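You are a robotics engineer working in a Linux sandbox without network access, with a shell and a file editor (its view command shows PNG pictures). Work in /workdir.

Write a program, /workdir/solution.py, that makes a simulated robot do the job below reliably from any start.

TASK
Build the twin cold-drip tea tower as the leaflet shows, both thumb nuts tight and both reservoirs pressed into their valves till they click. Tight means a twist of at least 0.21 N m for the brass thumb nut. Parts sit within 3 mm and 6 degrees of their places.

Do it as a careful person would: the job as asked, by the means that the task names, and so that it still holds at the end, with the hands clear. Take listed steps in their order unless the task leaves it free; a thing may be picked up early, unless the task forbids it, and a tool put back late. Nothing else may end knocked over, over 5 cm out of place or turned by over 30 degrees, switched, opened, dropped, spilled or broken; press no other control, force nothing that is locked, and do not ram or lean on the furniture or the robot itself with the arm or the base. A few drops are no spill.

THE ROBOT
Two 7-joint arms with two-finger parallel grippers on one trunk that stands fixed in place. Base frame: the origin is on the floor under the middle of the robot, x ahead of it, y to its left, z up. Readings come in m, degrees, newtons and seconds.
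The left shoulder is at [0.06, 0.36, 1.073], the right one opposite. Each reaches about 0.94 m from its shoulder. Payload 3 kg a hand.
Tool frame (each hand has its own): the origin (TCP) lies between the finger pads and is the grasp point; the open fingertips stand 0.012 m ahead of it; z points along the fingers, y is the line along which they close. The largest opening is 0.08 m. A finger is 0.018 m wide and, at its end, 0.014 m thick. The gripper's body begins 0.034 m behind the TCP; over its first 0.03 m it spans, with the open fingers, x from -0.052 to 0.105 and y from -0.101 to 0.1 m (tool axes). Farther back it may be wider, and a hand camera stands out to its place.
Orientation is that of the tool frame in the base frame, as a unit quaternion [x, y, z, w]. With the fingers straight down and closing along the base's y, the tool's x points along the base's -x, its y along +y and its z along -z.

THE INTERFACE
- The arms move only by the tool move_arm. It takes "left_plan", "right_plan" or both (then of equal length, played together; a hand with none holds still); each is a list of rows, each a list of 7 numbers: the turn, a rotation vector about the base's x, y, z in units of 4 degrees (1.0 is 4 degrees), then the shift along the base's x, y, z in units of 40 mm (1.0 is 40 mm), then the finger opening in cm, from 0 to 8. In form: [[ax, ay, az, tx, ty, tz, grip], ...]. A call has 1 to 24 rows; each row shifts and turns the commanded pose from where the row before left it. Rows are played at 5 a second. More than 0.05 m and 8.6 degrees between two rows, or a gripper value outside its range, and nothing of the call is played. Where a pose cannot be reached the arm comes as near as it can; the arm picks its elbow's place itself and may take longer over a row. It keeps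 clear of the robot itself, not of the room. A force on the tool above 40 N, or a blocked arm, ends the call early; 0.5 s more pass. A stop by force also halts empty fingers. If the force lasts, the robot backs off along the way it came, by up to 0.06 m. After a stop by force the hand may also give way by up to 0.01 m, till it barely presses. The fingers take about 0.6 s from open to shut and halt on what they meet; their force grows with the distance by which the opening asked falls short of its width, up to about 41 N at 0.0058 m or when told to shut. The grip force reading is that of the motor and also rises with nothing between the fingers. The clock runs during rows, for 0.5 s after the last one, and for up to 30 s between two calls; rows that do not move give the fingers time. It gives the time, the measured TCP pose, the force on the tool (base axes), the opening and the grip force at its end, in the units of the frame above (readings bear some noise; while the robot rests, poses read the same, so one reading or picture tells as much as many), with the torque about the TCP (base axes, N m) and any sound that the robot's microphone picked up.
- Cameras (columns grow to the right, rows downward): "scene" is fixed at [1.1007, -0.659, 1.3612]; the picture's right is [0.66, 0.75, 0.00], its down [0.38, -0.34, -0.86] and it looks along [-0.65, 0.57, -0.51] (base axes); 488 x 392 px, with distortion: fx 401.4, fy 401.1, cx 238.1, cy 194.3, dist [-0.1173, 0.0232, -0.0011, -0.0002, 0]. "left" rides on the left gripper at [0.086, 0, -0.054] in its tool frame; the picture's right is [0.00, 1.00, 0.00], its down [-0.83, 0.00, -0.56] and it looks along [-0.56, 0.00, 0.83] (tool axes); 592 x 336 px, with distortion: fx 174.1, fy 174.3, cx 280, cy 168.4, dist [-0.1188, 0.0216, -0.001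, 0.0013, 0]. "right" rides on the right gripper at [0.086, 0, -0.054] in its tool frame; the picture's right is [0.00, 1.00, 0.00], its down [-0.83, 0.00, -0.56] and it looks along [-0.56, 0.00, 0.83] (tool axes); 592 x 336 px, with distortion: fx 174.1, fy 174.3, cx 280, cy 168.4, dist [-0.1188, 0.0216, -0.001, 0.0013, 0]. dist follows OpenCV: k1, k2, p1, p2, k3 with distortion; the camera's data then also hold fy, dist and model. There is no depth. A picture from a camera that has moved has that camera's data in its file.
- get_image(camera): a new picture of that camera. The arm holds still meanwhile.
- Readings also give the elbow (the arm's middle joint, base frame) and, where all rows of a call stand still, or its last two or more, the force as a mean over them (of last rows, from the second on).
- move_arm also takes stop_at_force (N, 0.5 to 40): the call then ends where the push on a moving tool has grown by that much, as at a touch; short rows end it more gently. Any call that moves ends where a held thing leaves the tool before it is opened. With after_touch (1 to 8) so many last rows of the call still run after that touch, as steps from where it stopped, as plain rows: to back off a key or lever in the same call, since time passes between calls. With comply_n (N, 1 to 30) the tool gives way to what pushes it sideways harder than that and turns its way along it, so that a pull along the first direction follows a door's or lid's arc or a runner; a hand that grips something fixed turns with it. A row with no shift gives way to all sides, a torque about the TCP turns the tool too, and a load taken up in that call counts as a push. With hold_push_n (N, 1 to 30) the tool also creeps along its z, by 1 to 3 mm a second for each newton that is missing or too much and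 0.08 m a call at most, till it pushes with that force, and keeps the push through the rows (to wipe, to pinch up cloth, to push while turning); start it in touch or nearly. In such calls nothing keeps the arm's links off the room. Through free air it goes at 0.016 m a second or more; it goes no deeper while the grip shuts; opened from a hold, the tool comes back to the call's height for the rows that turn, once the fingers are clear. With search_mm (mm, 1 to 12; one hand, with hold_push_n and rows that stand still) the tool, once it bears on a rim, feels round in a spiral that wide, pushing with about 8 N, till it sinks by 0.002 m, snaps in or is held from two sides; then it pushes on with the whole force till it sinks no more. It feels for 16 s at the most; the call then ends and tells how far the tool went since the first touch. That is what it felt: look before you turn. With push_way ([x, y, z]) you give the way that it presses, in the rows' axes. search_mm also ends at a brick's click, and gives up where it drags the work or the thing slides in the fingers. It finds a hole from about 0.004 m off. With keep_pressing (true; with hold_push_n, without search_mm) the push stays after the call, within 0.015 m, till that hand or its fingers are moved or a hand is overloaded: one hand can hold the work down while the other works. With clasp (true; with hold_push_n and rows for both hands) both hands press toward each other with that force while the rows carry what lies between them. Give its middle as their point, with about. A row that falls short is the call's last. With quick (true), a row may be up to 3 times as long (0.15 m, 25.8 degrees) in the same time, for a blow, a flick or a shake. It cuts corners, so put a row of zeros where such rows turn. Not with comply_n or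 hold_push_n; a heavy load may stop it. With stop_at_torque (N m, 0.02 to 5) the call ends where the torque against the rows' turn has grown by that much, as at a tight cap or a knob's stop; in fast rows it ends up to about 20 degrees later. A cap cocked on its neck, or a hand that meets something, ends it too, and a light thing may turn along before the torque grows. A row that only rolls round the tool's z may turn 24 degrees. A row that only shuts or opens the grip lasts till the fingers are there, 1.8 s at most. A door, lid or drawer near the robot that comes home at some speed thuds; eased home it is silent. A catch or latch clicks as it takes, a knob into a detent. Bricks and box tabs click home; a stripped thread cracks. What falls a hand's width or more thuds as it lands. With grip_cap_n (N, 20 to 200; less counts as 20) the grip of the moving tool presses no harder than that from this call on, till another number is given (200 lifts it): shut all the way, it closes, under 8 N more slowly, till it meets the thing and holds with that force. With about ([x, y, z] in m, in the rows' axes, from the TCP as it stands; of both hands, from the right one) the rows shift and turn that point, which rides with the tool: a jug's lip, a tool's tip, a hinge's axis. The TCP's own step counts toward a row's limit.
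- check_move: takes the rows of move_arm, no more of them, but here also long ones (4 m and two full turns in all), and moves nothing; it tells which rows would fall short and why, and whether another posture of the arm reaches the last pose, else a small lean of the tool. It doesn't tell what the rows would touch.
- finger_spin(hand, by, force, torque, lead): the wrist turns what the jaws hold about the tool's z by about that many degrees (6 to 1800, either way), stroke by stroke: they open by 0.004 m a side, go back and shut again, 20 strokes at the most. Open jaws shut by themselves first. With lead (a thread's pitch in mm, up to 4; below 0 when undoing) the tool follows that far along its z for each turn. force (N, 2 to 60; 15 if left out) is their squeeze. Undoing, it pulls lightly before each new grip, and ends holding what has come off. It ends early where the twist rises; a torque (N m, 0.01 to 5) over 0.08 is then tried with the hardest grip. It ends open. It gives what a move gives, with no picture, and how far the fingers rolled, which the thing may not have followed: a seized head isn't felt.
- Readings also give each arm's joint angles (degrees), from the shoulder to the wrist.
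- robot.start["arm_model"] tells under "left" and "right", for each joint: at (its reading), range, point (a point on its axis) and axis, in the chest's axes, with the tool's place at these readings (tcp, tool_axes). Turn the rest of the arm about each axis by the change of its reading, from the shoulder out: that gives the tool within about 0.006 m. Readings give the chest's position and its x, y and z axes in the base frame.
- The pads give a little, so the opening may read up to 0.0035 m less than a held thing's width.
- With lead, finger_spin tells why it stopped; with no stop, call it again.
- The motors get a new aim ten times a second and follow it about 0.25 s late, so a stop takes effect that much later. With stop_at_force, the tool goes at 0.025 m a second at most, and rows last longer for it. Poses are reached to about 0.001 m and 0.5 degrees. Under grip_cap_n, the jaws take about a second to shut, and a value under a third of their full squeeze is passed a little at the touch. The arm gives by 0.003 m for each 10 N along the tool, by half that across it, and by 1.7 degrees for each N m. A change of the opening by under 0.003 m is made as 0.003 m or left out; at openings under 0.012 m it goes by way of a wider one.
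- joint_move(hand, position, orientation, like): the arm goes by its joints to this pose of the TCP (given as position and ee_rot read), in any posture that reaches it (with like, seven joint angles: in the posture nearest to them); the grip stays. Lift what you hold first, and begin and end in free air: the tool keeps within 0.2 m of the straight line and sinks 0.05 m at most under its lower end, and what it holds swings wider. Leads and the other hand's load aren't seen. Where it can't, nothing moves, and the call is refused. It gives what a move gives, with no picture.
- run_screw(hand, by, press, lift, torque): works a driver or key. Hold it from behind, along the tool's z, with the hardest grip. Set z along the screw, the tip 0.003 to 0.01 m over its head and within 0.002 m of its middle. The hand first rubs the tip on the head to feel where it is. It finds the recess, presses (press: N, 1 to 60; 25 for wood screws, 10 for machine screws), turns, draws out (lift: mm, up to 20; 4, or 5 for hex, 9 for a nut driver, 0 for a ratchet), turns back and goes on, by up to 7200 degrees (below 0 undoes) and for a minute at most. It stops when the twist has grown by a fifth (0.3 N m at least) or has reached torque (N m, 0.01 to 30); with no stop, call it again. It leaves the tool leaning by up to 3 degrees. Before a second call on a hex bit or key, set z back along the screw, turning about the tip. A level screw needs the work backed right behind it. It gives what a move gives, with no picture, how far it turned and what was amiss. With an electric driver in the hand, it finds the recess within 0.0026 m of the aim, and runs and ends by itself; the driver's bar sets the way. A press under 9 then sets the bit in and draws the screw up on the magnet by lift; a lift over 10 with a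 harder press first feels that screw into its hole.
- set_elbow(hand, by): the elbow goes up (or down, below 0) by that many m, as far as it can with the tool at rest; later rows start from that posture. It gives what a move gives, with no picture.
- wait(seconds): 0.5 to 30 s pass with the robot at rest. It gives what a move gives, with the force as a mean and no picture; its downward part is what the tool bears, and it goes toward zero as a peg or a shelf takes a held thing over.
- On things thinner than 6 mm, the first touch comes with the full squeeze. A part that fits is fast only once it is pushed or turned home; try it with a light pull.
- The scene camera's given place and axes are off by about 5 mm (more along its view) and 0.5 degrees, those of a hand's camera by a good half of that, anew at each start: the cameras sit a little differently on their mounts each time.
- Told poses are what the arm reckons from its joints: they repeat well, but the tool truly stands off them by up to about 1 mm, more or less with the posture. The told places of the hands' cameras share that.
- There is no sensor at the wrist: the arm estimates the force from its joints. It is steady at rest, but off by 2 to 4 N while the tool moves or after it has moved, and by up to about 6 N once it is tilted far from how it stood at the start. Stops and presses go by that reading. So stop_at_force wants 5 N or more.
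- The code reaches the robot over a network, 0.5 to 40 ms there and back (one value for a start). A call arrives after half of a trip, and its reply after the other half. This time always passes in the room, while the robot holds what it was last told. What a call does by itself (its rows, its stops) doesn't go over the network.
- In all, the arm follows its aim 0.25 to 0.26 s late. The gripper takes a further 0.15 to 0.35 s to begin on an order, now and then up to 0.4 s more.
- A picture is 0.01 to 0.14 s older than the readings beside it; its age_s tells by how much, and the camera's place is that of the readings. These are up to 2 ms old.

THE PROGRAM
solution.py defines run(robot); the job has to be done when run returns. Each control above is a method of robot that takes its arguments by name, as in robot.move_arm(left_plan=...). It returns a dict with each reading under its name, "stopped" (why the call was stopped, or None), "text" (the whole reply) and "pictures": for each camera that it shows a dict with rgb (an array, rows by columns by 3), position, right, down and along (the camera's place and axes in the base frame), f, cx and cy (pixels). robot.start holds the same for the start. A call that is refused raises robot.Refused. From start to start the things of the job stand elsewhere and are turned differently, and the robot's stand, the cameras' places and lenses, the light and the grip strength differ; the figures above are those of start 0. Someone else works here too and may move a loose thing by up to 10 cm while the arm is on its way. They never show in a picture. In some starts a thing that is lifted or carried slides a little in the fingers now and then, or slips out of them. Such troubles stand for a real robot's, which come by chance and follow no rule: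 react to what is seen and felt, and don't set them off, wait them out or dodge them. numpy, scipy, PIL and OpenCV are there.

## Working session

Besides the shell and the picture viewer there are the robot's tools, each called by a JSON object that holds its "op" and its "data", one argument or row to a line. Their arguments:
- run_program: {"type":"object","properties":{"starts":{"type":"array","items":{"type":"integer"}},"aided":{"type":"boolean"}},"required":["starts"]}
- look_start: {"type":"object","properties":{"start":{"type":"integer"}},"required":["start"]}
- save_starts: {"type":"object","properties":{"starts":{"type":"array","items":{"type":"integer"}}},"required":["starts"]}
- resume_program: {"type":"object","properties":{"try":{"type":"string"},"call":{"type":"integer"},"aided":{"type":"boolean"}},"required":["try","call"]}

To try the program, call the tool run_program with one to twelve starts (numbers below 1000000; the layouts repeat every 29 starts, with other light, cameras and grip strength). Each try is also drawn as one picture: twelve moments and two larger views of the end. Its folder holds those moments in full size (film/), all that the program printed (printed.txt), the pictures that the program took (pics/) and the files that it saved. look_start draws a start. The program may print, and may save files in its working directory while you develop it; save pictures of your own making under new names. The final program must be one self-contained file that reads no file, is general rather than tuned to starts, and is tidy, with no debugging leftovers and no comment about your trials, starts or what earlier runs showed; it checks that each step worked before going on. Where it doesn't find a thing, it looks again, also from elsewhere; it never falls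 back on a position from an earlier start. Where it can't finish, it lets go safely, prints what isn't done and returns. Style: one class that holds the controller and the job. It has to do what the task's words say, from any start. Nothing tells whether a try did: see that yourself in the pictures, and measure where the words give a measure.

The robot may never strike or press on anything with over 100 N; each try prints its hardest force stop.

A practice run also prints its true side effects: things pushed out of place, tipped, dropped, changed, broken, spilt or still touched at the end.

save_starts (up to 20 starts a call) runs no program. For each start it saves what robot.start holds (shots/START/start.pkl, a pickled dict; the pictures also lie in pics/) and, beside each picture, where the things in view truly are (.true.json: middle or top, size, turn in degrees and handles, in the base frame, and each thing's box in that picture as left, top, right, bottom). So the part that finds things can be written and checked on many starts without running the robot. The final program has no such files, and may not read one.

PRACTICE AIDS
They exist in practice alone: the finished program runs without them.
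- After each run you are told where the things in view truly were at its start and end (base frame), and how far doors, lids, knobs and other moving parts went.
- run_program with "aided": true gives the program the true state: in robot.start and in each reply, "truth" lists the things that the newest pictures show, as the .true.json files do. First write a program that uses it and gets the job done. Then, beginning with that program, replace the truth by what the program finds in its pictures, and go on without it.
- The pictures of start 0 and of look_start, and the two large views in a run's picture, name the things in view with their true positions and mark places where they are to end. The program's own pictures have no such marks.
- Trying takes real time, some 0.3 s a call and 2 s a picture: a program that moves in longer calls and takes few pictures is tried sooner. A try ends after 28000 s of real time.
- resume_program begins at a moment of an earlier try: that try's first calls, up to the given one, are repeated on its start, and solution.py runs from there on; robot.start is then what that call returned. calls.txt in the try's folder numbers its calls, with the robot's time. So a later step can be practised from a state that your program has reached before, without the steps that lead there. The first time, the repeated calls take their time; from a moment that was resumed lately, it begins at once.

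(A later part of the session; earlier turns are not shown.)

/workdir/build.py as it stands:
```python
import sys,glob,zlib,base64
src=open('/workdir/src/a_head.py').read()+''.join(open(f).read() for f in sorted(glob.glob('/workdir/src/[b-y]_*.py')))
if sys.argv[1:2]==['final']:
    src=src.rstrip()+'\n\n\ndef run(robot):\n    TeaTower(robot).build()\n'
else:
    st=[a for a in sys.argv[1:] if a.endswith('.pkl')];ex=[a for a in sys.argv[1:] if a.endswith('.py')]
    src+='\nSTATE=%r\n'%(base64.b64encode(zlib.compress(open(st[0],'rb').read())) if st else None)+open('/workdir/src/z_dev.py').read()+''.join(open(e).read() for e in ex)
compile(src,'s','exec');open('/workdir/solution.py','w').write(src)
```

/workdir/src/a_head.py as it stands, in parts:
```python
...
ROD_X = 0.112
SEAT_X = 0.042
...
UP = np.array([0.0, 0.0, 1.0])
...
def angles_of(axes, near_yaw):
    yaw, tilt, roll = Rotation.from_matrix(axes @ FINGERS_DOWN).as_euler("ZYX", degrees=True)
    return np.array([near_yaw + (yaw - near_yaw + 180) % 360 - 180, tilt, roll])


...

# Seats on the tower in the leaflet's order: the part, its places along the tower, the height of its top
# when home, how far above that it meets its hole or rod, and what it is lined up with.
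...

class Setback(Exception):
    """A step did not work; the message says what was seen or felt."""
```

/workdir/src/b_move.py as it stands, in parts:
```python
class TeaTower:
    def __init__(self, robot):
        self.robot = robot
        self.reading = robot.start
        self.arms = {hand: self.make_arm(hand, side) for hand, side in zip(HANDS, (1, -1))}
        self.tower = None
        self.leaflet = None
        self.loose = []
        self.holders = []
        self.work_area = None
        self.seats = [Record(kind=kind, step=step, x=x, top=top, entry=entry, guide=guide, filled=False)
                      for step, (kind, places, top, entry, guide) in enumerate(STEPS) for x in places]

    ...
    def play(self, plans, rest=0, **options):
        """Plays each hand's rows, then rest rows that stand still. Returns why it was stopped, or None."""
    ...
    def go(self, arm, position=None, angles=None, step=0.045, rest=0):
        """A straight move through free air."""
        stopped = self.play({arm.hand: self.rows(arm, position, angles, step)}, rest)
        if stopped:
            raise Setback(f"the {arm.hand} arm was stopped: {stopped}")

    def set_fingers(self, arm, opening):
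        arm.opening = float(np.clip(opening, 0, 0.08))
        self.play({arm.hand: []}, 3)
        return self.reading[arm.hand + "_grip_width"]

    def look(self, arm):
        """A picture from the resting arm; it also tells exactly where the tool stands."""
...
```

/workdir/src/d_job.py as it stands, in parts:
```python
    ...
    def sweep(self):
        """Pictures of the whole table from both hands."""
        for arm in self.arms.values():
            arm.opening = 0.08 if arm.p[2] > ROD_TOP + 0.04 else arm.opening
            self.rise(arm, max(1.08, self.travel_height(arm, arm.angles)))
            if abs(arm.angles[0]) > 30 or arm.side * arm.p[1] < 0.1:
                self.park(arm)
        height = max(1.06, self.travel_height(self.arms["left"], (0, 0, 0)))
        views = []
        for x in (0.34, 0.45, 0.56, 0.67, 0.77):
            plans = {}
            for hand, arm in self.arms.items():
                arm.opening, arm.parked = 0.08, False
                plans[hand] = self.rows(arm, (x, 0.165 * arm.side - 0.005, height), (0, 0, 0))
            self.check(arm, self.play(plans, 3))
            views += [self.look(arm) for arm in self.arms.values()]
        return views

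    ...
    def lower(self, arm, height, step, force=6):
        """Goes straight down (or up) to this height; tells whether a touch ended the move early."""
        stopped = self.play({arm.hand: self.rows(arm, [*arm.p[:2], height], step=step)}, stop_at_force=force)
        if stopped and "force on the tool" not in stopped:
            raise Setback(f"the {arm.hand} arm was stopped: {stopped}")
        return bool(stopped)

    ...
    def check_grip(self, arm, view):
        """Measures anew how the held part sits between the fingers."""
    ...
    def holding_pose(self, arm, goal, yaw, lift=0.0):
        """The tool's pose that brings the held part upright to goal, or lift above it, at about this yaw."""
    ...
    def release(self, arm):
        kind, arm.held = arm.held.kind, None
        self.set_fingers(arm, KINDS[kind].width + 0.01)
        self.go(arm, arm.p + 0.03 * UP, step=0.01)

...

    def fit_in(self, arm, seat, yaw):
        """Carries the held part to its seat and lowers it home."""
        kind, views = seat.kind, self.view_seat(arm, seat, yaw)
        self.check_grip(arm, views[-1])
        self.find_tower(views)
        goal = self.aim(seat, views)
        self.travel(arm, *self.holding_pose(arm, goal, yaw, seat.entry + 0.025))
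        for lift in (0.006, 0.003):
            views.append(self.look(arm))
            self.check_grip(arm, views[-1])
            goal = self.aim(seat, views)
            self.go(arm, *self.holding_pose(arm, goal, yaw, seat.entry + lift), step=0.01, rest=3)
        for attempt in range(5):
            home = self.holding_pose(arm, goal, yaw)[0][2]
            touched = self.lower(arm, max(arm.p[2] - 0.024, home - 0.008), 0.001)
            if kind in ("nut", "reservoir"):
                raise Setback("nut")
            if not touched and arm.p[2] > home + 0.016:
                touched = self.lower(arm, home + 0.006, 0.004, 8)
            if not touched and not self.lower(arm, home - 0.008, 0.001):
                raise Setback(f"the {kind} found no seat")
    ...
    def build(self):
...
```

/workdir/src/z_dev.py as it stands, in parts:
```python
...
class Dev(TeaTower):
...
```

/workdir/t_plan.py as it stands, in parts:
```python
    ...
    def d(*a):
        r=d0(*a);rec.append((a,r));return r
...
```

```bash
cd /workdir && python - <<'E'
import re
s=open('src/a_head.py').read()
a=s.index('# Seats on the tower');b=s.index('class Setback')
s=s[:a]+'''# Seats on the tower in the leaflet's order: the part, its places along the tower, the height of its top when
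# home, how far above that it meets its hole or rod, how far above it comes to rest, and what it is lined up with.
STEPS = [
    ("beaker", (-SEAT_X, SEAT_X), 0.827, 0.005, 0.0, "base"),
    ("shelf", (0.0,), 0.8665, 0.139, 0.0, "rods"),
    ("brew glass", (-SEAT_X, SEAT_X), 0.923, 0.026, 0.0, "shelf"),
    ("filter", (-SEAT_X, SEAT_X), 0.936, 0.051, 0.0, "brew glass"),
    ("spacer", (-ROD_X, ROD_X), 0.959, 0.124, 0.0, "rod"),
    ("shelf", (0.0,), 0.9735, 0.032, 0.0, "rods"),
    ("nut", (-ROD_X, ROD_X), 0.9905, 0.017, 0.009, "rod"),
    ("valve", (-SEAT_X, SEAT_X), 0.9885, 0.028, 0.0, "shelf"),
    ("reservoir", (-SEAT_X, SEAT_X), 1.0555, 0.014, 0.007, "valve"),
    ("lid", (-SEAT_X, SEAT_X), 1.0755, 0.008, 0.0, "reservoir"),
]


'''+s[b:]
open('src/a_head.py','w').write(s)
s=open('src/b_move.py').read()
s=s.replace('''entry=entry, guide=guide, filled=False)
                      for step, (kind, places, top, entry, guide) in''','''entry=entry, short=short, guide=guide, filled=False)
                      for step, (kind, places, top, entry, short, guide) in''')
open('src/b_move.py','w').write(s)
s=open('src/d_job.py').read()
a=s.index('        for attempt in range(5):');b=s.index('        self.look(arm)\n        self.release(arm)')
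s=s[:a]+'''        self.insert(arm, seat, goal, yaw)
        if kind == "nut":
            self.tighten(arm)
        if kind == "reservoir":
            self.press(arm)
'''+s[b:]
s=s.replace('''    def fit_in(self''','''    def insert(self, arm, seat, goal, yaw):
        """Lowers the held part until it rests in its seat; where it bears on a rim, it feels for the hole."""
        for _ in range(5):
            home = self.holding_pose(arm, goal, yaw, seat.short)[0][2]
            touched = self.lower(arm, max(arm.p[2] - 0.024, home - 0.012), 0.001)
            if not touched and arm.p[2] > home + 0.016:
                touched = self.lower(arm, home + 0.006, 0.004, 8)
            if not touched and not self.lower(arm, home - 0.012, 0.001):
                raise Setback(f"the {seat.kind} found no seat")
            print("   home %.1f touch %.1f" % (home * 1000, arm.p[2] * 1000))
            if arm.p[2] < home + 0.0035:
                return
            self.play({arm.hand: []}, 2, hold_push_n=7, search_mm=3, push_way=[0, 0, -1])
            self.check_grip(arm, self.look(arm))
            position, angles = self.holding_pose(arm, goal, yaw)
            self.go(arm, [*position[:2], arm.p[2] + 0.001], angles)
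        raise Setback(f"the {seat.kind} does not go in")

    def fit_in(self''')
open('src/d_job.py','w').write(s)
E
cat > /tmp/ex1.py <<'E'
def tr(d,name):
    return [(t['centre'],t['yaw'],t['tilt']) for t in (d.robot.truth or []) if name in t['name'] and t['centre'][2]>0.85]
def st(d,arm,tag,names=('nut','base')):
    r=d.reading;h=arm.hand
    print(tag,'#',d.robot.n,'t',r['t'],r[h+'_position'],angles_of(Rotation.from_quat(r[h+'_ee_rot']).as_matrix(),0),'F',r[h+'_wrist_force'],'M',r[h+'_moment'],'w',r[h+'_grip_width'],r[h+'_grasp_force'],r[h+'_joint angles'][6],{k:str(v)[:60] for k,v in r.items() if v and not k.startswith(('left','right','chest','t','pictures'))})
    if names: d.robot.get_image(camera=h);print('    ',[tr(d,n) for n in names])
count=[0]
def tighten(d,arm):
    count[0]+=1
    for k in range(4):
        d.reading=d.robot.finger_spin(hand=arm.hand,by=1800,force=40 if count[0]==1 else 25,torque=0.3,lead=1.25);st(d,arm,'spin')
        if d.reading['stopped']: break
    d.look(arm);d.set_fingers(arm,0);st(d,arm,'shut',())
    if count[0]==1:
        for k in range(8):
            d.go(arm,None,arm.angles-(0.7,0,0),rest=2);st(d,arm,'turn')
    else:
        for tq in (0.25,0.35):
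            rows=[r for _ in range(20) for r in d.rows(arm,None,arm.angles-(0.5,0,0))]
            d.play({arm.hand:rows},stop_at_torque=tq);st(d,arm,'prove')
            d.set_fingers(arm,0.04);d.look(arm);d.set_fingers(arm,0);st(d,arm,'shut',())
def press(d,arm):
    count[0]+=1
    st(d,arm,'touch',('reservoir','valve'))
    if count[0]==3:
        f0=d.reading[arm.hand+'_wrist_force'][2]
        for k in range(16):
            d.play({arm.hand:d.rows(arm,arm.p-UP*0.0012)},2);st(d,arm,'push',())
            if d.reading[arm.hand+'_wrist_force'][2]-f0>28 or 'click' in d.reading['text']: break
        print(d.reading['text'][-300:])
    else:
        d.lower(arm,arm.p[2]-0.02,0.001,30);st(d,arm,'push',())
    st(d,arm,'done',('reservoir','valve'))
    d.go(arm,arm.p+UP*0.001)
Dev.tighten=tighten;Dev.press=press
def experiment(d,tag):
    old=d.seats
    d.seats=[Record(kind=kind, step=step, x=x, top=top, entry=entry, short=short, guide=guide, filled=False) for step, (kind, places, top, entry, short, guide) in enumerate(STEPS) for x in places]
    for a,b in zip(old,d.seats): b.filled=a.filled
    arm=d.arms['right'];d.tighten(arm);d.look(arm);d.release(arm);d.seats[10].filled=True
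    d.build()
E
python build.py runs/016_start0/state_381.pkl /tmp/ex1.py; export OMP_NUM_THREADS=1; (python t_det.py $(seq 0 28) > v/o1.txt 2>&1; python t_plan.py $(seq 0 28) > v/o2.txt 2>&1) &
sleep 1
```

```text
(no output)
```

{"op": "resume_program", "data": {
  "try": "016_start0",
  "call": 381,
  "aided": true
}}

```text
start 0: the program ran to its end; ended at 1286 s after 276 calls; force stops 0; side effects: none; picture: runs/018_start0/film.png
truly, at the start (base frame, m): tower base middle [0.512, -0.06, 0.865], turned 2.0 degrees; tower shelf middle [0.553, 0.146, 0.759], turned -1.0 degrees; glass beaker middle [0.308, -0.19, 0.773], turned 11.0 degrees; amber brew glass middle [0.53, 0.05, 0.791], turned 2.0 degrees; white filter middle [0.386, -0.223, 0.772], turned -7.0 degrees; brass spacer middle [0.689, -0.034, 0.786], turned 0.0 degrees; black drip valve middle [0.44, 0.048, 0.77], turned 2.0 degrees; wooden lid middle [0.333, 0.064, 0.754], turned -79.0 degrees; tower shelf middle [0.555, 0.232, 0.759], turned -1.0 degrees; glass beaker middle [0.673, -0.205, 0.773], turned -126.0 degrees; amber brew glass middle [0.623, 0.05, 0.791], turned -3.0 degrees; white filter middle [0.836, -0.026, 0.772], turned 119.0 degrees; brass spacer middle [0.783, -0.106, 0.786], turned -17.0 degrees; black drip valve middle [0.713, 0.046, 0.77], turned -3.0 degrees; wooden lid middle [0.371, 0.205, 0.754], turned -9.0 degrees; brass thumb nut middle [0.475, -0.206, 0.748], turned 32.0 degrees
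truly, at the end (base frame, m): tower base middle [0.512, -0.061, 0.865], turned 1.0 degrees; tower shelf middle [0.513, -0.061, 0.966], turned 1.0 degrees; glass beaker middle [0.471, -0.063, 0.794], turned 2.0 degrees; amber brew glass middle [0.47, -0.062, 0.882], turned 44.0 degrees; white filter middle [0.469, -0.063, 0.904], turned 3.0 degrees; brass spacer middle [0.624, -0.059, 0.913], turned 104.0 degrees; black drip valve middle [0.471, -0.062, 0.968], turned 12.0 degrees; wooden lid middle [0.555, -0.061, 1.063], turned -108.0 degrees; tower shelf middle [0.512, -0.061, 0.859], turned -179.0 degrees; glass beaker middle [0.554, -0.059, 0.794], turned 175.0 degrees; amber brew glass middle [0.553, -0.059, 0.882], turned 27.0 degrees; white filter middle [0.553, -0.058, 0.904], turned 138.0 degrees; brass spacer middle [0.4, -0.063, 0.913], turned 14.0 degrees; black drip valve middle [0.555, -0.061, 0.968], turned -43.0 degrees; wooden lid middle [0.47, -0.062, 1.063], turned -28.0 degrees; brass thumb nut middle [0.4, -0.064, 0.982], turned -130.0 degrees
[ 1.1 -0.  -0.9] [-0.01 -3.02 -0.  ] q0.60 n87
   aim          #620 p [ 556.9  -59.4 1056.4] d [-0.1 -0.1  0.9] [ 0.   -0.01 -0.  ] q0.89 n367
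   check_grip   #622 p [-0.1  0.3  0. ] d [-0.2  0.3  0.3] [-0.02 -0.02  0.  ] q0.55 n79
   check_grip   #622 p [2.4 0.3 1.1] d [2.6 0.1 1. ] [ 0.   -7.75  0.  ] q0.58 n84
   aim          #622 p [ 556.8  -59.4 1056.7] d [-0.1 -0.2  1.2] [-0.01 -0.01  0.  ] q0.85 n481
   lower #624 1086.5->1063.5 at 1075.6 TOUCH F [-1.9, -1.6, 2.2] M [0.1, -0.34, 0.0]
   home 1075.5 touch 1075.6
   fingers 25.0 -> 24.8 gf 0.0
   fit_in       #629 p [ 557.3  -59.6 1074.6] d [ 0.5 -0.2 -0.9] [-0. -0. -0.] q0.73 n127
TAKE #629 t1246 real1955 lid left [372. 206. 767.] tilt 0 along 0 aside 0 roll 0 yaws -30 -49 gaps [23.3 10. ]
   take.locate  #633 p [371.8 206.5 766. ] d [-0.5  0.5 -0.8] [ 0.01 -0.    0.  ] q0.77 n92
   take.locate  #635 p [371.9 206.7 765.8] d [ 0.2  0.2 -0.2] [ 0.01 -0.01  0.  ] q0.71 n230
   lower #637 795.8->765.8 at 765.5  F [0.9, 1.5, 1.4] M [-0.15, 0.36, 0.02]
   fingers 0.0 -> 14.8 gf 41.0
   check_grip   #639 p [-0.8  0.8 -0.2] d [-0.2  0.8  0.2] [ 0.03 -0.02 -0.  ] q0.65 n94
   check_grip   #639 p [-0.1  0.7 -1.4] d [ 0.4  0.7 -1. ] [ 0.03 -4.24  0.  ] q0.67 n96
   lower #640 765.5->800.5 at 800.7  F [0.7, 0.8, 1.2] M [-0.08, 0.39, 0.0]
 FIT #640 lid -0.042
   check_grip   #643 p [-0.6  0.8 -0.4] d [-0.   0.8 -0.1] [ 0.04 -0.03  0.  ] q0.57 n83
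   check_grip   #643 p [ 0.3  0.9 -1.6] d [ 1.   0.1 -1.5] [ 0.02 -3.96  0.  ] q0.66 n95
   find_tower   #643 p [514.6 -59.6 766. ] d [-0.3  0.7 -0. ] [0.01 0.01 0.11] q0.82 n345
   aim          #643 p [ 472.7  -60.6 1055.8] d [ 0.  -0.   0.3] [-0.  0.  0.] q1.00 n232
   check_grip   #646 p [-0.6  0.6  0. ] d [-0.1  0.6  0.3] [ 0.04 -0.01 -0.  ] q0.47 n69
   check_grip   #646 p [ 0.5  0.7 -1.7] d [ 1.1 -0.1 -1.3] [ 0.04 -4.1   0.  ] q0.57 n83
   aim          #646 p [ 472.7  -60.6 1055.3] d [ 0.1 -0.  -0.2] [-0.02 -0.01 -0.  ] q0.89 n373
   check_grip   #648 p [-0.7  0.6 -0.3] d [-0.2  0.6 -0. ] [ 0.02 -0.    0.  ] q0.51 n75
   check_grip   #648 p [ 0.2  0.7 -1.5] d [ 0.8  0.1 -1.5] [ 0.04 -4.39  0.  ] q0.61 n88
   aim          #648 p [ 472.7  -60.6 1055.4] d [ 0.  -0.1 -0.1] [-0.01 -0.02 -0.  ] q0.85 n495
   lower #650 1086.2->1063.2 at 1074.6 TOUCH F [-0.7, 0.8, 2.7] M [-0.06, 0.15, -0.01]
   home 1075.2 touch 1074.6
   fingers 25.0 -> 24.5 gf 0.1
   fit_in       #655 p [ 472.4  -60.  1074.1] d [-0.3  0.7 -1.4] [-0.  0.  0.] q0.73 n133
END #657 t1286 real2029 filled 18
```

```bash
cd /workdir && grep -v "aim \|check_grip\|locate" runs/018_start0/printed.txt | cut -c1-260 | head -130
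```

```text
   #382 finger_spin: fingers rolled: 1040.0 | strokes: 7
spin # 382 t 639.8 [0.4, -0.0638, 0.9951] [-99.49   0.82   0.09] F [-2.4, -1.7, -1.7] M [0.02, -0.33, -0.11] w 0.0443 0.0 118.7 {'fingers rolled': '1040.0', 'strokes': '7'}
     [[([0.4, -0.063, 0.987], 80.0, 0)], [([0.512, -0.06, 0.865], 1.0, 0)]]
   #384 finger_spin: fingers rolled: 900.0 | strokes: 6
spin # 384 t 703.4 [0.4002, -0.0634, 0.993] [-100.55    1.25    0.29] F [0.4, -0.3, -0.7] M [0.03, -0.07, -0.12] w 0.0443 0.1 118.6 {'fingers rolled': '900.0', 'strokes': '6'}
     [[([0.4, -0.063, 0.984], -101.0, 0)], [([0.512, -0.061, 0.865], 1.0, 0)]]
   #386 finger_spin: fingers rolled: 364.0 | strokes: 5 | stopped: the twist at the wrist rose to the torque asked for
spin # 386 t 749.1 [0.4002, -0.0636, 0.9918] [52.72 -1.13 -0.05] F [-1.5, -2.4, -0.1] M [0.16, -0.21, -0.01] w 0.0443 0.0 -20.0 {'stopped': 'the twist at the wrist rose to the torque asked for', 'fingers rolled': '364.0', 'strokes': '5'}
     [[([0.4, -0.063, 0.982], -128.0, 0)], [([0.512, -0.061, 0.865], 1.0, 0)]]
   fingers 0.0 -> 28.1 gf 41.6
shut # 389 t 750.9 [0.4002, -0.0635, 0.9919] [52.72 -1.08  0.11] F [-3.2, -3.2, 0.9] M [0.14, -0.49, -0.1] w 0.0281 41.6 -20.0 {}
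turn # 390 t 752.0 [0.4002, -0.0635, 0.9919] [52.36 -1.08  0.11] F [-1.8, -2.4, 0.1] M [0.19, -0.33, 0.23] w 0.0281 41.4 -19.8 {}
     [[([0.4, -0.063, 0.982], -128.0, 0)], [([0.512, -0.061, 0.865], 1.0, 0)]]
turn # 392 t 753.1 [0.4002, -0.0635, 0.9919] [51.8  -1.07  0.11] F [-1.0, -2.4, 0.1] M [0.04, -0.23, 0.22] w 0.0281 40.8 -19.2 {}
     [[([0.4, -0.063, 0.982], -128.0, 0)], [([0.512, -0.061, 0.865], 1.0, 0)]]
turn # 394 t 754.2 [0.4002, -0.0634, 0.9919] [51.08 -1.07  0.12] F [-1.2, -2.5, -0.3] M [0.02, -0.24, 0.15] w 0.0281 41.0 -18.5 {}
     [[([0.4, -0.063, 0.982], -128.0, 0)], [([0.512, -0.061, 0.865], 1.0, 0)]]
turn # 396 t 755.4 [0.4003, -0.0634, 0.9918] [50.57 -1.07  0.13] F [-1.9, -2.6, 0.3] M [0.15, -0.11, 0.41] w 0.0281 40.8 -17.9 {}
     [[([0.4, -0.063, 0.982], -129.0, 0)], [([0.512, -0.061, 0.865], 1.0, 0)]]
turn # 398 t 756.5 [0.4003, -0.0634, 0.9918] [49.9  -1.07  0.13] F [-1.7, -3.0, -0.2] M [0.03, -0.19, 0.11] w 0.0281 40.8 -17.3 {}
     [[([0.4, -0.063, 0.982], -129.0, 0)], [([0.512, -0.061, 0.865], 1.0, 0)]]
turn # 400 t 757.6 [0.4003, -0.0634, 0.9918] [49.28 -1.07  0.14] F [-2.0, -2.4, 0.1] M [0.01, -0.19, 0.46] w 0.0281 41.0 -16.7 {}
     [[([0.4, -0.063, 0.982], -129.0, 0)], [([0.512, -0.061, 0.865], 1.0, 0)]]
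turn # 402 t 758.7 [0.4003, -0.0634, 0.9918] [48.31 -1.07  0.15] F [-1.2, -1.4, -0.4] M [-0.04, -0.37, 0.25] w 0.0281 41.0 -15.8 {}
     [[([0.4, -0.063, 0.982], -130.0, 0)], [([0.512, -0.061, 0.865], 1.0, 0)]]
turn # 404 t 759.9 [0.4003, -0.0634, 0.9918] [47.8  -1.07  0.15] F [-1.1, -2.5, -0.4] M [0.12, -0.23, 0.11] w 0.0281 41.5 -15.4 {}
     [[([0.4, -0.063, 0.982], -130.0, 0)], [([0.512, -0.061, 0.865], 1.0, 0)]]
   fingers 40.0 -> 40.0 gf 0.1
TAKE #408 t763 real545 nut right [ 561. -183.  757.] tilt 16 along 0 aside 0 roll 0 yaws -60 0 gaps [15.86 17.32]
   lower #416 788.4->758.4 at 758.2  F [-0.5, -1.3, 1.3] M [0.13, -0.23, 0.02]
   fingers 0.0 -> 29.2 gf 40.8
   lower #419 758.2->793.2 at 793.5  F [0.6, -1.9, -0.7] M [0.08, 0.0, -0.1]
   lower #425 766.2->755.2 at 758.2 TOUCH F [-1.5, -2.2, 0.4] M [0.06, -0.24, -0.01]
   fingers 40.0 -> 40.3 gf 0.0
TAKE #427 t792 real606 nut right [ 420. -220.  757.] tilt 0 along 0 aside 0 roll 0 yaws 20 31 gaps [25.97  6.  ]
   lower #436 786.4->756.4 at 756.9  F [-1.9, -1.4, 0.3] M [0.08, -0.3, -0.03]
   fingers 0.0 -> 28.1 gf 40.9
   lower #439 756.8->791.8 at 792.5  F [-2.0, -1.9, -0.8] M [0.08, -0.25, -0.17]
 FIT #439 nut 0.112
   find_tower   #444 p [513.5 -59.2 767. ] d [-0.7 -0.1  1. ] [-0.02 -0.01 -0.08] q0.77 n301
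   lower #451 1009.7->986.7 at 998.2 TOUCH F [-1.2, -0.4, 0.4] M [0.02, -0.32, 0.03]
   home 998.7 touch 998.2
   #452 finger_spin: fingers rolled: 1000.0 | strokes: 7
spin # 452 t 886.9 [0.6245, -0.0584, 0.9952] [-69.32   0.48   0.5 ] F [-1.7, 0.3, 0.8] M [-0.13, -0.17, -0.11] w 0.0443 0.1 97.4 {'fingers rolled': '1000.0', 'strokes': '7'}
     [[([0.4, -0.063, 0.982], -131.0, 0)], [([0.512, -0.061, 0.865], 1.0, 0)]]
   #454 finger_spin: fingers rolled: 900.0 | strokes: 6
spin # 454 t 951.0 [0.6243, -0.0584, 0.9919] [-69.89  -0.51   0.07] F [-2.2, -1.9, 0.2] M [-0.05, -0.27, -0.11] w 0.0443 0.1 98.4 {'fingers rolled': '900.0', 'strokes': '6'}
     [[([0.4, -0.063, 0.982], -131.0, 0)], [([0.512, -0.061, 0.865], 1.0, 0)]]
   #456 finger_spin: fingers rolled: 459.0 | strokes: 7
spin # 456 t 1012.6 [0.6244, -0.0587, 0.9913] [-0.57  0.34 -0.  ] F [-1.1, -1.5, 1.1] M [0.09, -0.22, 0.06] w 0.0443 0.1 30.7 {'fingers rolled': '459.0', 'strokes': '7'}
     [[([0.4, -0.064, 0.982], -131.0, 0)], [([0.512, -0.061, 0.865], 1.0, 0)]]
   #458 finger_spin: fingers rolled: 1.0 | strokes: 2 | stopped: the twist at the wrist rose to the torque asked for
spin # 458 t 1025.5 [0.6247, -0.0587, 0.9914] [-2.52  0.34 -0.01] F [-1.0, -0.9, 0.3] M [0.05, -0.18, -0.1] w 0.0443 0.1 32.6 {'stopped': 'the twist at the wrist rose to the torque asked for', 'fingers rolled': '1.0', 'strokes': '2'}
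     [[([0.4, -0.064, 0.982], -131.0, 0)], [([0.512, -0.061, 0.865], 1.0, 0)]]
   fingers 0.0 -> 28.1 gf 40.8
shut # 461 t 1027.0 [0.6247, -0.0587, 0.9914] [-2.52  0.34 -0.01] F [-2.3, -1.8, 1.6] M [-0.11, -0.23, -0.13] w 0.0281 40.8 32.6 {}
   #462 move_arm: stopped in row 3 (right hand): the torque grew by the amount asked; the commanded pose is now the measured one
prove # 462 t 1028.0 [0.6246, -0.0587, 0.9914] [-2.75  0.34 -0.01] F [-1.8, -1.0, 0.9] M [-0.2, -0.11, -0.04] w 0.0281 41.6 32.8 {'stopped': 'stopped in row 3 (right hand): the torque grew by the amount', 'stopped in row 3 (right hand)': 'the torque grew by th
     [[([0.4, -0.064, 0.982], -131.0, 0)], [([0.512, -0.061, 0.865], 1.0, 0)]]
   fingers 40.0 -> 40.0 gf 0.1
   fingers 0.0 -> 28.1 gf 40.6
shut # 466 t 1030.9 [0.6247, -0.0587, 0.9914] [-2.64  0.34 -0.01] F [-2.6, -2.0, 1.3] M [-0.03, -0.26, -0.13] w 0.0281 40.6 32.8 {}
   #467 move_arm: stopped in row 4 (right hand): the torque grew by the amount asked; the commanded pose is now the measured one
prove # 467 t 1032.4 [0.6246, -0.0587, 0.9914] [-3.21  0.34 -0.01] F [-2.5, -2.0, 1.1] M [0.14, -0.21, -0.24] w 0.0281 40.9 33.4 {'stopped': 'stopped in row 4 (right hand): the torque grew by the amount', 'stopped in row 4 (right hand)': 'the torque grew by th
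     [[([0.4, -0.064, 0.982], -131.0, 0)], [([0.512, -0.061, 0.865], 1.0, 0)]]
   fingers 40.0 -> 40.0 gf 0.0
   fingers 0.0 -> 28.1 gf 40.8
shut # 471 t 1035.5 [0.6247, -0.0587, 0.9914] [-3.21  0.34 -0.12] F [-0.2, -0.5, 0.2] M [0.33, -0.18, -0.08] w 0.0281 40.8 33.3 {}
   fingers 40.0 -> 40.0 gf 0.0
   fit_in       #476 p [626.9 -57.7 990.1] d [ 1.5 -1.4 -0.4] [-0. -0. -0.] q0.86 n82
TAKE #476 t1039 real1406 valve left [714.  48. 791.] tilt 0 along 0 aside 0 roll 0 yaws 0 -39 gaps [5.6 4. ]
   lower #484 819.8->789.8 at 789.9  F [-0.9, 1.9, 1.3] M [-0.26, 0.18, -0.09]
   fingers 0.0 -> 33.1 gf 40.9
   lower #487 790.1->825.1 at 825.0  F [-1.0, 1.4, 2.7] M [-0.13, 0.15, -0.14]
 FIT #487 valve 0.042
   find_tower   #490 p [514.3 -59.4 765.6] d [ 0.8 -0.2 -0.4] [-0.   -0.    0.01] q0.88 n169
   lower #498 1018.8->994.8 at 993.0  F [-0.2, 0.4, 1.8] M [-0.11, 0.11, -0.04]
   lower #499 994.8->975.8 at 987.5 TOUCH F [-0.7, 1.4, 2.7] M [-0.15, 0.21, -0.1]
   home 987.8 touch 987.5
   fingers 44.0 -> 44.3 gf 0.0
   fit_in       #504 p [556.5 -59.  988.4] d [ 0.  -1.  -0.1] [-0.01 -0.01 -0.  ] q0.87 n88
TAKE #504 t1083 real1490 valve left [442.  49. 791.] tilt -8 along 0 aside 0 roll 0 yaws -60 -49 gaps [3.72 4.51]
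   lower #511 821.8->791.8 at 791.9  F [-1.3, 0.9, 1.7] M [-0.13, 0.03, 0.17]
   fingers 0.0 -> 33.1 gf 41.1
   lower #514 792.0->827.0 at 827.1  F [-0.8, 0.8, 1.6] M [-0.08, 0.21, -0.05]
 FIT #514 valve -0.042
   find_tower   #517 p [514.3 -59.3 766. ] d [0. 0. 0.] [-0.01 -0.01 -0.07] q0.77 n330
   lower #525 1019.4->995.4 at 994.2  F [-0.8, 0.8, 1.2] M [-0.02, 0.08, 0.0]
   lower #526 995.4->976.4 at 990.3 TOUCH F [-1.0, 0.4, 2.0] M [-0.02, 0.24, 0.01]
   home 988.4 touch 990.3
   fingers 44.0 -> 44.3 gf 0.1
   fit_in       #531 p [473.3 -60.7 988.5] d [ 0.8 -0.6 -0. ] [-0.01 -0.   -0.  ] q0.83 n85
TAKE #531 t1118 real1581 reservoir left [310. -55. 821.] tilt 0 along 0 aside 0 roll 0 yaws 20 -39 gaps [19.93 25.  ]
   lower #538 842.7->812.7 at 813.5  F [-0.2, 1.0, 1.9] M [-0.11, 0.14, -0.04]
   fingers 0.0 -> 55.4 gf 40.7
   lower #541 813.0->848.0 at 848.2  F [0.6, 0.7, 0.7] M [0.04, 0.26, -0.02]
 FIT #541 reservoir 0.042
   find_tower   #544 p [514.4 -59.5 765.5] d [ 0.1 -0.2 -0.5] [0.  0.  0.2] q0.86 n213
   lower #551 1063.8->1041.8 at 1048.1 TOUCH F [-1.0, 1.8, 2.3] M [-0.09, 0.1, 0.07]
   home 1053.8 touch 1048.1
touch # 551 t 1147.0 [0.5558, -0.0604, 1.0482] [-38.65   0.36  -0.37] F [-1.0, 1.8, 2.3] M [-0.09, 0.1, 0.07] w 0.0554 40.6 7.4 {'stopped': 'stopped in row 20 (left hand): the force on the tool changed', 'stopped in row 20 (left hand)': 'the force on the tool 
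     [[([0.555, -0.061, 1.018], -44.0, 1)], [([0.472, -0.062, 0.968], 13.0, 0), ([0.554, -0.061, 0.968], -43.0, 0)]]
push # 553 t 1148.1 [0.5562, -0.0607, 1.0482] [-38.54   0.5   -0.3 ] F [-1.8, 2.9, 3.6] M [0.02, 0.27, 0.08] w 0.0554 40.6 7.5 {}
push # 554 t 1149.2 [0.5559, -0.0606, 1.0481] [-38.65   0.29  -0.22] F [-0.6, 1.9, 5.1] M [0.05, 0.2, 0.09] w 0.0554 40.7 7.5 {}
push # 555 t 1150.3 [0.5559, -0.0606, 1.0481] [-38.65   0.29  -0.22] F [-0.9, 2.1, 6.9] M [0.07, 0.2, 0.08] w 0.0554 41.1 7.5 {}
push # 556 t 1151.4 [0.5559, -0.0606, 1.048] [-38.65   0.29  -0.22] F [-1.1, 2.4, 8.6] M [0.09, 0.21, 0.08] w 0.0554 41.1 7.5 {}
push # 557 t 1152.5 [0.5559, -0.0607, 1.048] [-38.65   0.22  -0.08] F [-1.6, 3.0, 12.1] M [0.12, 0.25, 0.08] w 0.0554 41.1 7.6 {}
push # 558 t 1153.6 [0.5559, -0.0607, 1.0479] [-38.65   0.22  -0.08] F [-1.8, 3.4, 13.9] M [0.14, 0.27, 0.08] w 0.0554 41.1 7.6 {}
push # 559 t 1154.8 [0.5559, -0.0608, 1.0479] [-38.65   0.18  -0.18] F [-2.1, 3.8, 15.6] M [0.14, 0.29, 0.08] w 0.0554 41.5 7.6 {}
push # 560 t 1155.8 [0.556, -0.0608, 1.0478] [-38.65   0.18  -0.18] F [-2.4, 4.1, 17.4] M [0.14, 0.29, 0.07] w 0.0554 41.0 7.6 {}
push # 561 t 1157.0 [0.5561, -0.0609, 1.0478] [-38.65   0.18  -0.18] F [-2.6, 4.4, 19.1] M [0.14, 0.32, 0.08] w 0.0554 41.2 7.6 {}
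push # 562 t 1158.1 [0.5562, -0.0609, 1.0477] [-38.65   0.18  -0.18] F [-2.8, 4.7, 20.8] M [0.15, 0.35, 0.08] w 0.0554 40.8 7.6 {}
   #563 move_arm: heard: snap
push # 563 t 1159.2 [0.5561, -0.0608, 1.0469] [-38.64  -0.04  -0.11] F [-4.0, 5.7, 22.3] M [0.15, 0.31, 0.07] w 0.0554 41.4 7.6 {'heard': 'snap'}
push # 564 t 1160.3 [0.556, -0.0609, 1.0469] [-38.65  -0.11   0.04] F [-3.1, 7.1, 24.6] M [0.18, 0.27, 0.05] w 0.0554 41.1 7.7 {}
push # 565 t 1161.4 [0.5562, -0.0609, 1.0469] [-38.64  -0.04  -0.11] F [-4.5, 6.6, 26.3] M [0.14, 0.28, 0.04] w 0.0554 40.9 7.6 {}
push # 566 t 1162.5 [0.5563, -0.061, 1.0469] [-38.64  -0.15  -0.07] F [-4.7, 6.8, 27.9] M [0.14, 0.3, 0.04] w 0.0554 41.1 7.6 {}
push # 567 t 1163.6 [0.5564, -0.0613, 1.0468] [-38.54  -0.25  -0.03] F [-3.9, 8.0, 29.7] M [0.15, 0.29, 0.04] w 0.0554 40.6 7.7 {}
push # 568 t 1164.7 [0.5564, -0.061, 1.0468] [-38.64  -0.51  -0.06] F [-3.8, 6.3, 31.6] M [-0.01, 0.18, -0.02] w 0.0554 40.8 7.6 {}
sp_force: 0.2
right_joint angles: [3.0, -26.6, -10.5, 128.9, -4.8, 77.4, -5.2]
right_elbow: [-0.008, -0.3791, 1.3921]
left joints allow a turn about the tool's z of: [240.0, -120.0]
chest position: [-0.0006, 0.0002, 1.073]
chest axes: [[1.0, 0.0, 0.0007], [0.0, 1.0, -0.0002], [-0.0007, 0.0002, 1.0]]
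done # 568 t 1164.7 [0.5564, -0.061, 1.0468] [-38.64  -0.51  -0.06] F [-3.8, 6.3, 31.6] M [-0.01, 0.18, -0.02] w 0.0554 40.8 7.6 {}
     [[([0.555, -0.061, 1.016], -44.0, 0)], [([0.472, -0.062, 0.968], 13.0, 0), ([0.555, -0.061, 0.968], -43.0, 0)]]
   fingers 66.0 -> 66.6 gf 0.1
   fit_in       #575 p [ 557.   -58.5 1056. ] d [0.6 0.4 0.5] [-0.01 -0.01  0.  ] q0.90 n282
TAKE #575 t1170 real1772 reservoir right [ 728. -103.  823.] tilt -24 along 0 aside 0 roll 0 yaws 140 31 gaps [17.44 17.44]
```

View /workdir/runs/018_start0/film.png

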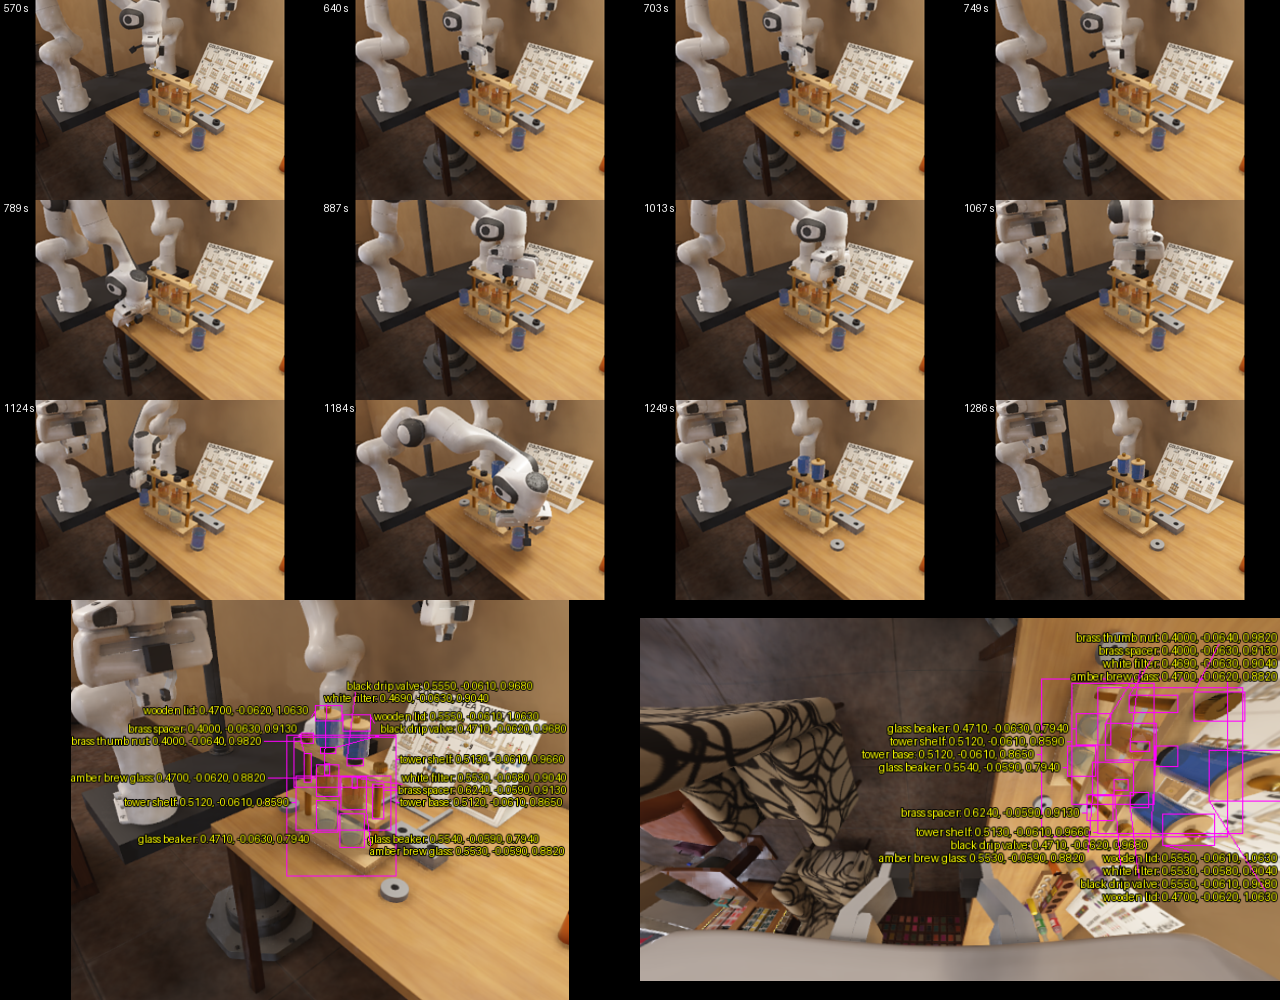

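```bash
cd /workdir && grep -v "aim \|check_grip\|locate" runs/018_start0/printed.txt | cut -c1-260 | tail -n +130 | head -30; cat v/o1.txt | grep BAD; cat v/o2.txt | cut -c1-600
```

```text
TAKE #575 t1170 real1772 reservoir right [ 728. -103.  823.] tilt -24 along 0 aside 0 roll 0 yaws 140 31 gaps [17.44 17.44]
   lower #583 846.5->816.5 at 817.3  F [-2.8, -1.2, 1.2] M [0.02, -0.34, 0.01]
   fingers 0.0 -> 55.1 gf 41.4
   lower #586 816.3->851.3 at 851.9  F [-1.7, -2.1, -0.9] M [0.06, -0.31, -0.24]
 FIT #586 reservoir -0.042
   find_tower   #589 p [513.9 -59.9 766.2] d [-0.4 -0.5  0.2] [-0.01 -0.   -0.22] q0.72 n242
   lower #596 1066.2->1044.2 at 1051.9 TOUCH F [-1.2, -0.9, 1.0] M [-0.06, -0.19, 0.01]
   home 1056.2 touch 1051.9
touch # 596 t 1205.5 [0.4715, -0.0618, 1.0516] [ 31.31 -23.86   0.03] F [-1.2, -0.9, 1.0] M [-0.06, -0.19, 0.01] w 0.0551 41.2 1.9 {'stopped': 'stopped in row 18 (right hand): the force on the tool change', 'stopped in row 18 (right hand)': 'the force on the t
     [[], [([0.472, -0.062, 0.968], 12.0, 0), ([0.555, -0.061, 0.968], -43.0, 0)]]
   #598 move_arm: heard: snap | stopped in row 19 (right hand): the force on the tool changed by as much as was asked; the commanded pose now lies on the row's line, as far along as the tool got
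   lower #598 1051.9->1031.9 at 1050.8 TOUCH F [-0.8, -1.7, 2.2] M [0.22, -0.13, -0.1]
push # 598 t 1209.8 [0.4712, -0.0613, 1.0505] [ 31.36 -24.56  -0.06] F [-0.8, -1.7, 2.2] M [0.22, -0.13, -0.1] w 0.0547 40.7 2.3 {'stopped': 'stopped in row 19 (right hand): the force on the tool change', 'heard': 'snap', 'stopped in row 19 (right hand)': 'the
done # 598 t 1209.8 [0.4712, -0.0613, 1.0505] [ 31.36 -24.56  -0.06] F [-0.8, -1.7, 2.2] M [0.22, -0.13, -0.1] w 0.0547 40.7 2.3 {'stopped': 'stopped in row 19 (right hand): the force on the tool change', 'heard': 'snap', 'stopped in row 19 (right hand)': 'the
     [[], [([0.472, -0.062, 0.968], 12.0, 0), ([0.555, -0.061, 0.968], -43.0, 0)]]
   fingers 66.0 -> 65.9 gf 0.2
   fit_in       #605 p [ 472.8  -60.8 1056.2] d [-0.5  0.2  0.7] [-0.01 -0.04 -0.  ] q0.73 n230
TAKE #605 t1215 real1893 lid right [335.  66. 766.] tilt 0 along 0 aside 0 roll 0 yaws 60 31 gaps [23.1 10. ]
   lower #612 796.8->766.8 at 767.5  F [-1.7, -0.9, -0.1] M [-0.01, -0.34, -0.05]
   fingers 0.0 -> 14.8 gf 40.4
   lower #615 766.6->801.6 at 802.0  F [-2.1, -1.6, -0.5] M [0.19, -0.25, -0.15]
 FIT #615 lid 0.042
   find_tower   #618 p [514.9 -60.2 766.1] d [ 1.  -0.3  0.1] [0.01 0.01 0.02] q0.82 n192
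   lower #624 1086.5->1063.5 at 1075.6 TOUCH F [-1.9, -1.6, 2.2] M [0.1, -0.34, 0.0]
   home 1075.5 touch 1075.6
   fingers 25.0 -> 24.8 gf 0.0
   fit_in       #629 p [ 557.3  -59.6 1074.6] d [ 0.5 -0.2 -0.9] [-0. -0. -0.] q0.73 n127
TAKE #629 t1246 real1955 lid left [372. 206. 767.] tilt 0 along 0 aside 0 roll 0 yaws -30 -49 gaps [23.3 10. ]
   lower #637 795.8->765.8 at 765.5  F [0.9, 1.5, 1.4] M [-0.15, 0.36, 0.02]
   fingers 0.0 -> 14.8 gf 41.0
22  beak 2/0 q31/25 BAD4 shel 54/1 q97/27 brew 2/0 q48/29 filt 60/4 q84/28 spac 32/0 q85/33 nut 55/3 q80/36 valv 43/2 q83/22 rese 15/3 q43/30 lid 33/0 q77/29
0  <[554. 230.] yaw-181 pt461/486[-5. 48.  5.] ob43[552. 144.   0. 752.]> shel:l,t0,a25,s5,r-4,g2/20 filt:l,t-32,g16/6 shel:l,t0,a5,s0,r0,g5/31 [nut:r,t-16,a0,g16/22 was -14] T43
1  shel:l,t0,a35,s0,r0,g4/17 shel:l,t-10,a-95,s-5,r4,g4/16 [nut:r,t-24,a0,g18/19 was -6] [nut:r,t-24,a0,g4/19 was -6] T44
2  <[547. 249.] yaw1 pt447/486[ -5. -43.   5.] ob42[547. 249.   0. 752.]> shel:l,t0,a25,s0,r4,g2/18 shel:l,t0,a5,s0,r0,g5/31 [nut:r,t-16,a0,g20/31 was -29] [nut:r,t-24,a0,g19/19 was -29] T47
3  beak:l,t-32,g13/10 shel:l,t0,a25,s0,r0,g5/20 spac:l,t48,g20/10 <[672. 272.] yaw2 pt449/486[  4. -51.   5.] ob43[675. 186.   0. 752.]> shel:l,t-20,a-95,s-11,r8,g2/14 [nut:r,t-16,a0,g19/31 was -11] [nut:r,t-32,a0,g-32/3 was -inf] rese:r,t-32,g15/15 T52
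4  shel:l,t0,a45,s0,r0,g5/10 shel:l,t20,a95,s0,r0,g9/14 [nut:r,t-16,a0,g19/16 was -7] <[ 600. -200.] yaw40 pt473/486[  48.  110. -207.] ob22[518. -57.   0. 974.]> nut:r,t0,g2/6 [nut:r,t48,a0,g5/7 was -39] <[ 600. -200.] yaw40 pt473/486[  48.  110. -207.] ob22[518. -57.   0. 974.]> nut:r,t0,g2/6 T43
5  shel:l,t0,a25,s0,r0,g5/20 spac:l,t-32,g29/10 shel:l,t0,a-5,s0,r0,g5/28 [nut:r,t-16,a0,g23/22 was -18] [nut:r,t-24,a0,g19/19 was -40] rese:r,t-32,g15/15 T36
6  <[529. 250.] yaw-174 pt4/486[ 22. -93. -44.] ob0[456. 313.   0. 740.]> shel:l,t10,a25,s0,r0,g2/8 shel:l,t0,a5,s0,r0,g5/31 [nut:r,t-8,a0,g14/23 was 2] [nut:r,t-24,a0,g8/19 was -37] T43
7  shel:l,t0,a25,s11,r-12,g29/22 shel:l,t10,a95,s-5,r4,g4/16 nut:r,t0,g3/6 [nut:r,t-8,a0,g22/21 was -1] T39
8  shel:l,t0,a25,s0,r0,g5/20 filt:l,t-40,g12/6 shel:l,t0,a-15,s0,r0,g5/27 [nut:r,t16,a0,g22/30 was -15] T37
9  shel:l,t0,a25,s0,r0,g5/20 shel:l,t0,a-5,s0,r0,g5/28 [nut:r,t-24,a0,g19/16 was -27] T36
10  shel:l,t0,a25,s0,r0,g5/20 <[901. -43.] yaw190 pt473/486[-116.  -33. -207.] ob9[592.  10.   0. 866.]> filt:r,t48,g-24/6 spac:l,t-32,g31/10 <[649. 365.] yaw-2 pt447/486[ -4. -51.   5.] ob43[646. 279.   0. 752.]> shel:l,t20,a95,s-11,r8,g2/14 [nut:l,t32,a0,g16/16 was -14] [nut:l,t40,a0,g-9/15 was -14] rese:r,t-32,g6/15 T55
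11  <[647. 250.] yaw-4 pt448/486[ -5. -48.  -4.] ob9[641. 164.   0. 767.]> shel:l,t10,a5,s-5,r4,g2/13 shel:l,t0,a-5,s0,r0,g5/28 [nut:r,t-16,a0,g13/19 was -15] [nut:l,t-16,a0,g14/17 was -inf] T47
12  shel:l,t0,a45,s0,r0,g5/10 shel:l,t-10,a-95,s0,r0,g7/16 [nut:l,t40,a0,g-17/17 was -inf] T38
13  shel:l,t0,a35,s0,r0,g5/17 shel:l,t-10,a-95,s0,r0,g7/16 [nut:r,t-8,a0,g9/19 was -19] [nut:r,t-24,a0,g19/16 was -26] T42
14  shel:l,t0,a25,s0,r0,g4/20 shel:l,t0,a5,s0,r0,g5/31 [nut:r,t24,a0,g6/26 was -27] [nut:r,t-24,a0,g-14/14 was -30] T43
15  shel:l,t0,a25,s0,r0,g5/20 shel:l,t-10,a-95,s0,r4,g29/16 T26
16  <[904. -90.] yaw180 pt361/486[-48.  12. -68.] ob32[ 813. -120.   28.  824.]> beak:r,t48,g-14/5 shel:l,t10,a15,s0,r0,g4/16 spac:l,t-40,g15/10 spac:l,t-40,g14/10 shel:l,t0,a5,s0,r0,g5/31 [nut:r,t-16,a0,g20/31 was -15] T36
17  beak:l,t24,g3/16 shel:l,t0,a35,s0,r0,g5/17 shel:l,t0,a5,s0,r0,g5/31 [nut:r,t16,a0,g14/12 was -34] T34
18  beak:l,t-32,g14/12 <[652. 219.] yaw6 pt45/486[-22.   5. -44.] ob5[685.  -0.   4. 990.]> shel:l,t0,a95,s0,r0,g5/-7 spac:l,t-32,g10/10 <[653. 305.] yaw-1 pt86/486[-11.  93. -44.] ob0[549. 355.   0. 740.]> shel:l,t10,a95,s-5,r4,g2/16 [nut:r,t-16,a0,g18/22 was -5] rese:r,t-32,g15/15 T48
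19  shel:l,t0,a25,s0,r0,g5/20 shel:l,t0,a5,s0,r0,g5/31 [nut:r,t-24,a0,g19/19 was -17] <[ 780. -200.] yaw10 pt475/486[ 128.   79. -241.] ob22[498. -64.   0. 974.]> nut:r,t0,g2/6 T36
20  shel:l,t0,a35,s0,r0,g5/17 shel:l,t10,a95,s0,r0,g7/16 [nut:r,t-8,a0,g9/32 was -4] T42
21  shel:l,t10,a5,s0,r4,g3/13 shel:l,t0,a5,s0,r0,g5/31 [nut:r,t-24,a0,g18/19 was -16] T39
22  shel:l,t0,a25,s0,r0,g5/20 filt:l,t-40,g21/6 shel:l,t0,a5,s0,r0,g5/31 [nut:r,t16,a0,g19/19 was 2] T36
23  shel:l,t0,a25,s0,r0,g5/20 shel:l,t0,a15,s0,r0,g5/34 [nut:r,t-24,a0,g19/19 was -26] T37
24  shel:l,t0,a25,s0,r0,g5/20 shel:l,t-10,a-95,s0,r0,g7/16 [nut:r,t-24,a0,g19/19 was -16] T40
25  <[555. 222.] yaw-187 pt89/486[ 22.  93. -44.] ob10[534.  96.  27. 832.]> shel:l,t0,a45,s0,r0,g2/10 shel:l,t10,a95,s0,r0,g7/16 [nut:r,t-8,a0,g12/16 was 0] <[ 660. -146.] yaw70 pt473/486[  -7.  120. -207.] ob22[494. -34.   0. 974.]> nut:r,t0,g-23/6 T40
26  <[674. 296.] yaw-2 pt448/486[ -5. -48.  -4.] ob9[670. 210.   0. 767.]> shel:l,t10,a15,s-5,r4,g2/8 shel:l,t0,a-5,s0,r0,g5/28 [nut:r,t-24,a0,g19/17 was -17] T36
27  <[838. -57.] yaw-20 pt189/486[ 22.   5. -55.] ob20[779. -32.   9. 832.]> beak:l,t-32,g-2/11 shel:l,t10,a25,s0,r-4,g3/15 shel:l,t0,a5,s0,r0,g5/31 [nut:r,t-24,a0,g19/19 was -32] T36
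28  shel:l,t0,a35,s0,r0,g5/17 <[861. -61.] yaw70 pt88/486[ 11.  93. -44.] ob18[759. -44.   9. 832.]> filt:r,t-32,g2/6 shel:l,t0,a55,s0,r0,g5/23 T36
```

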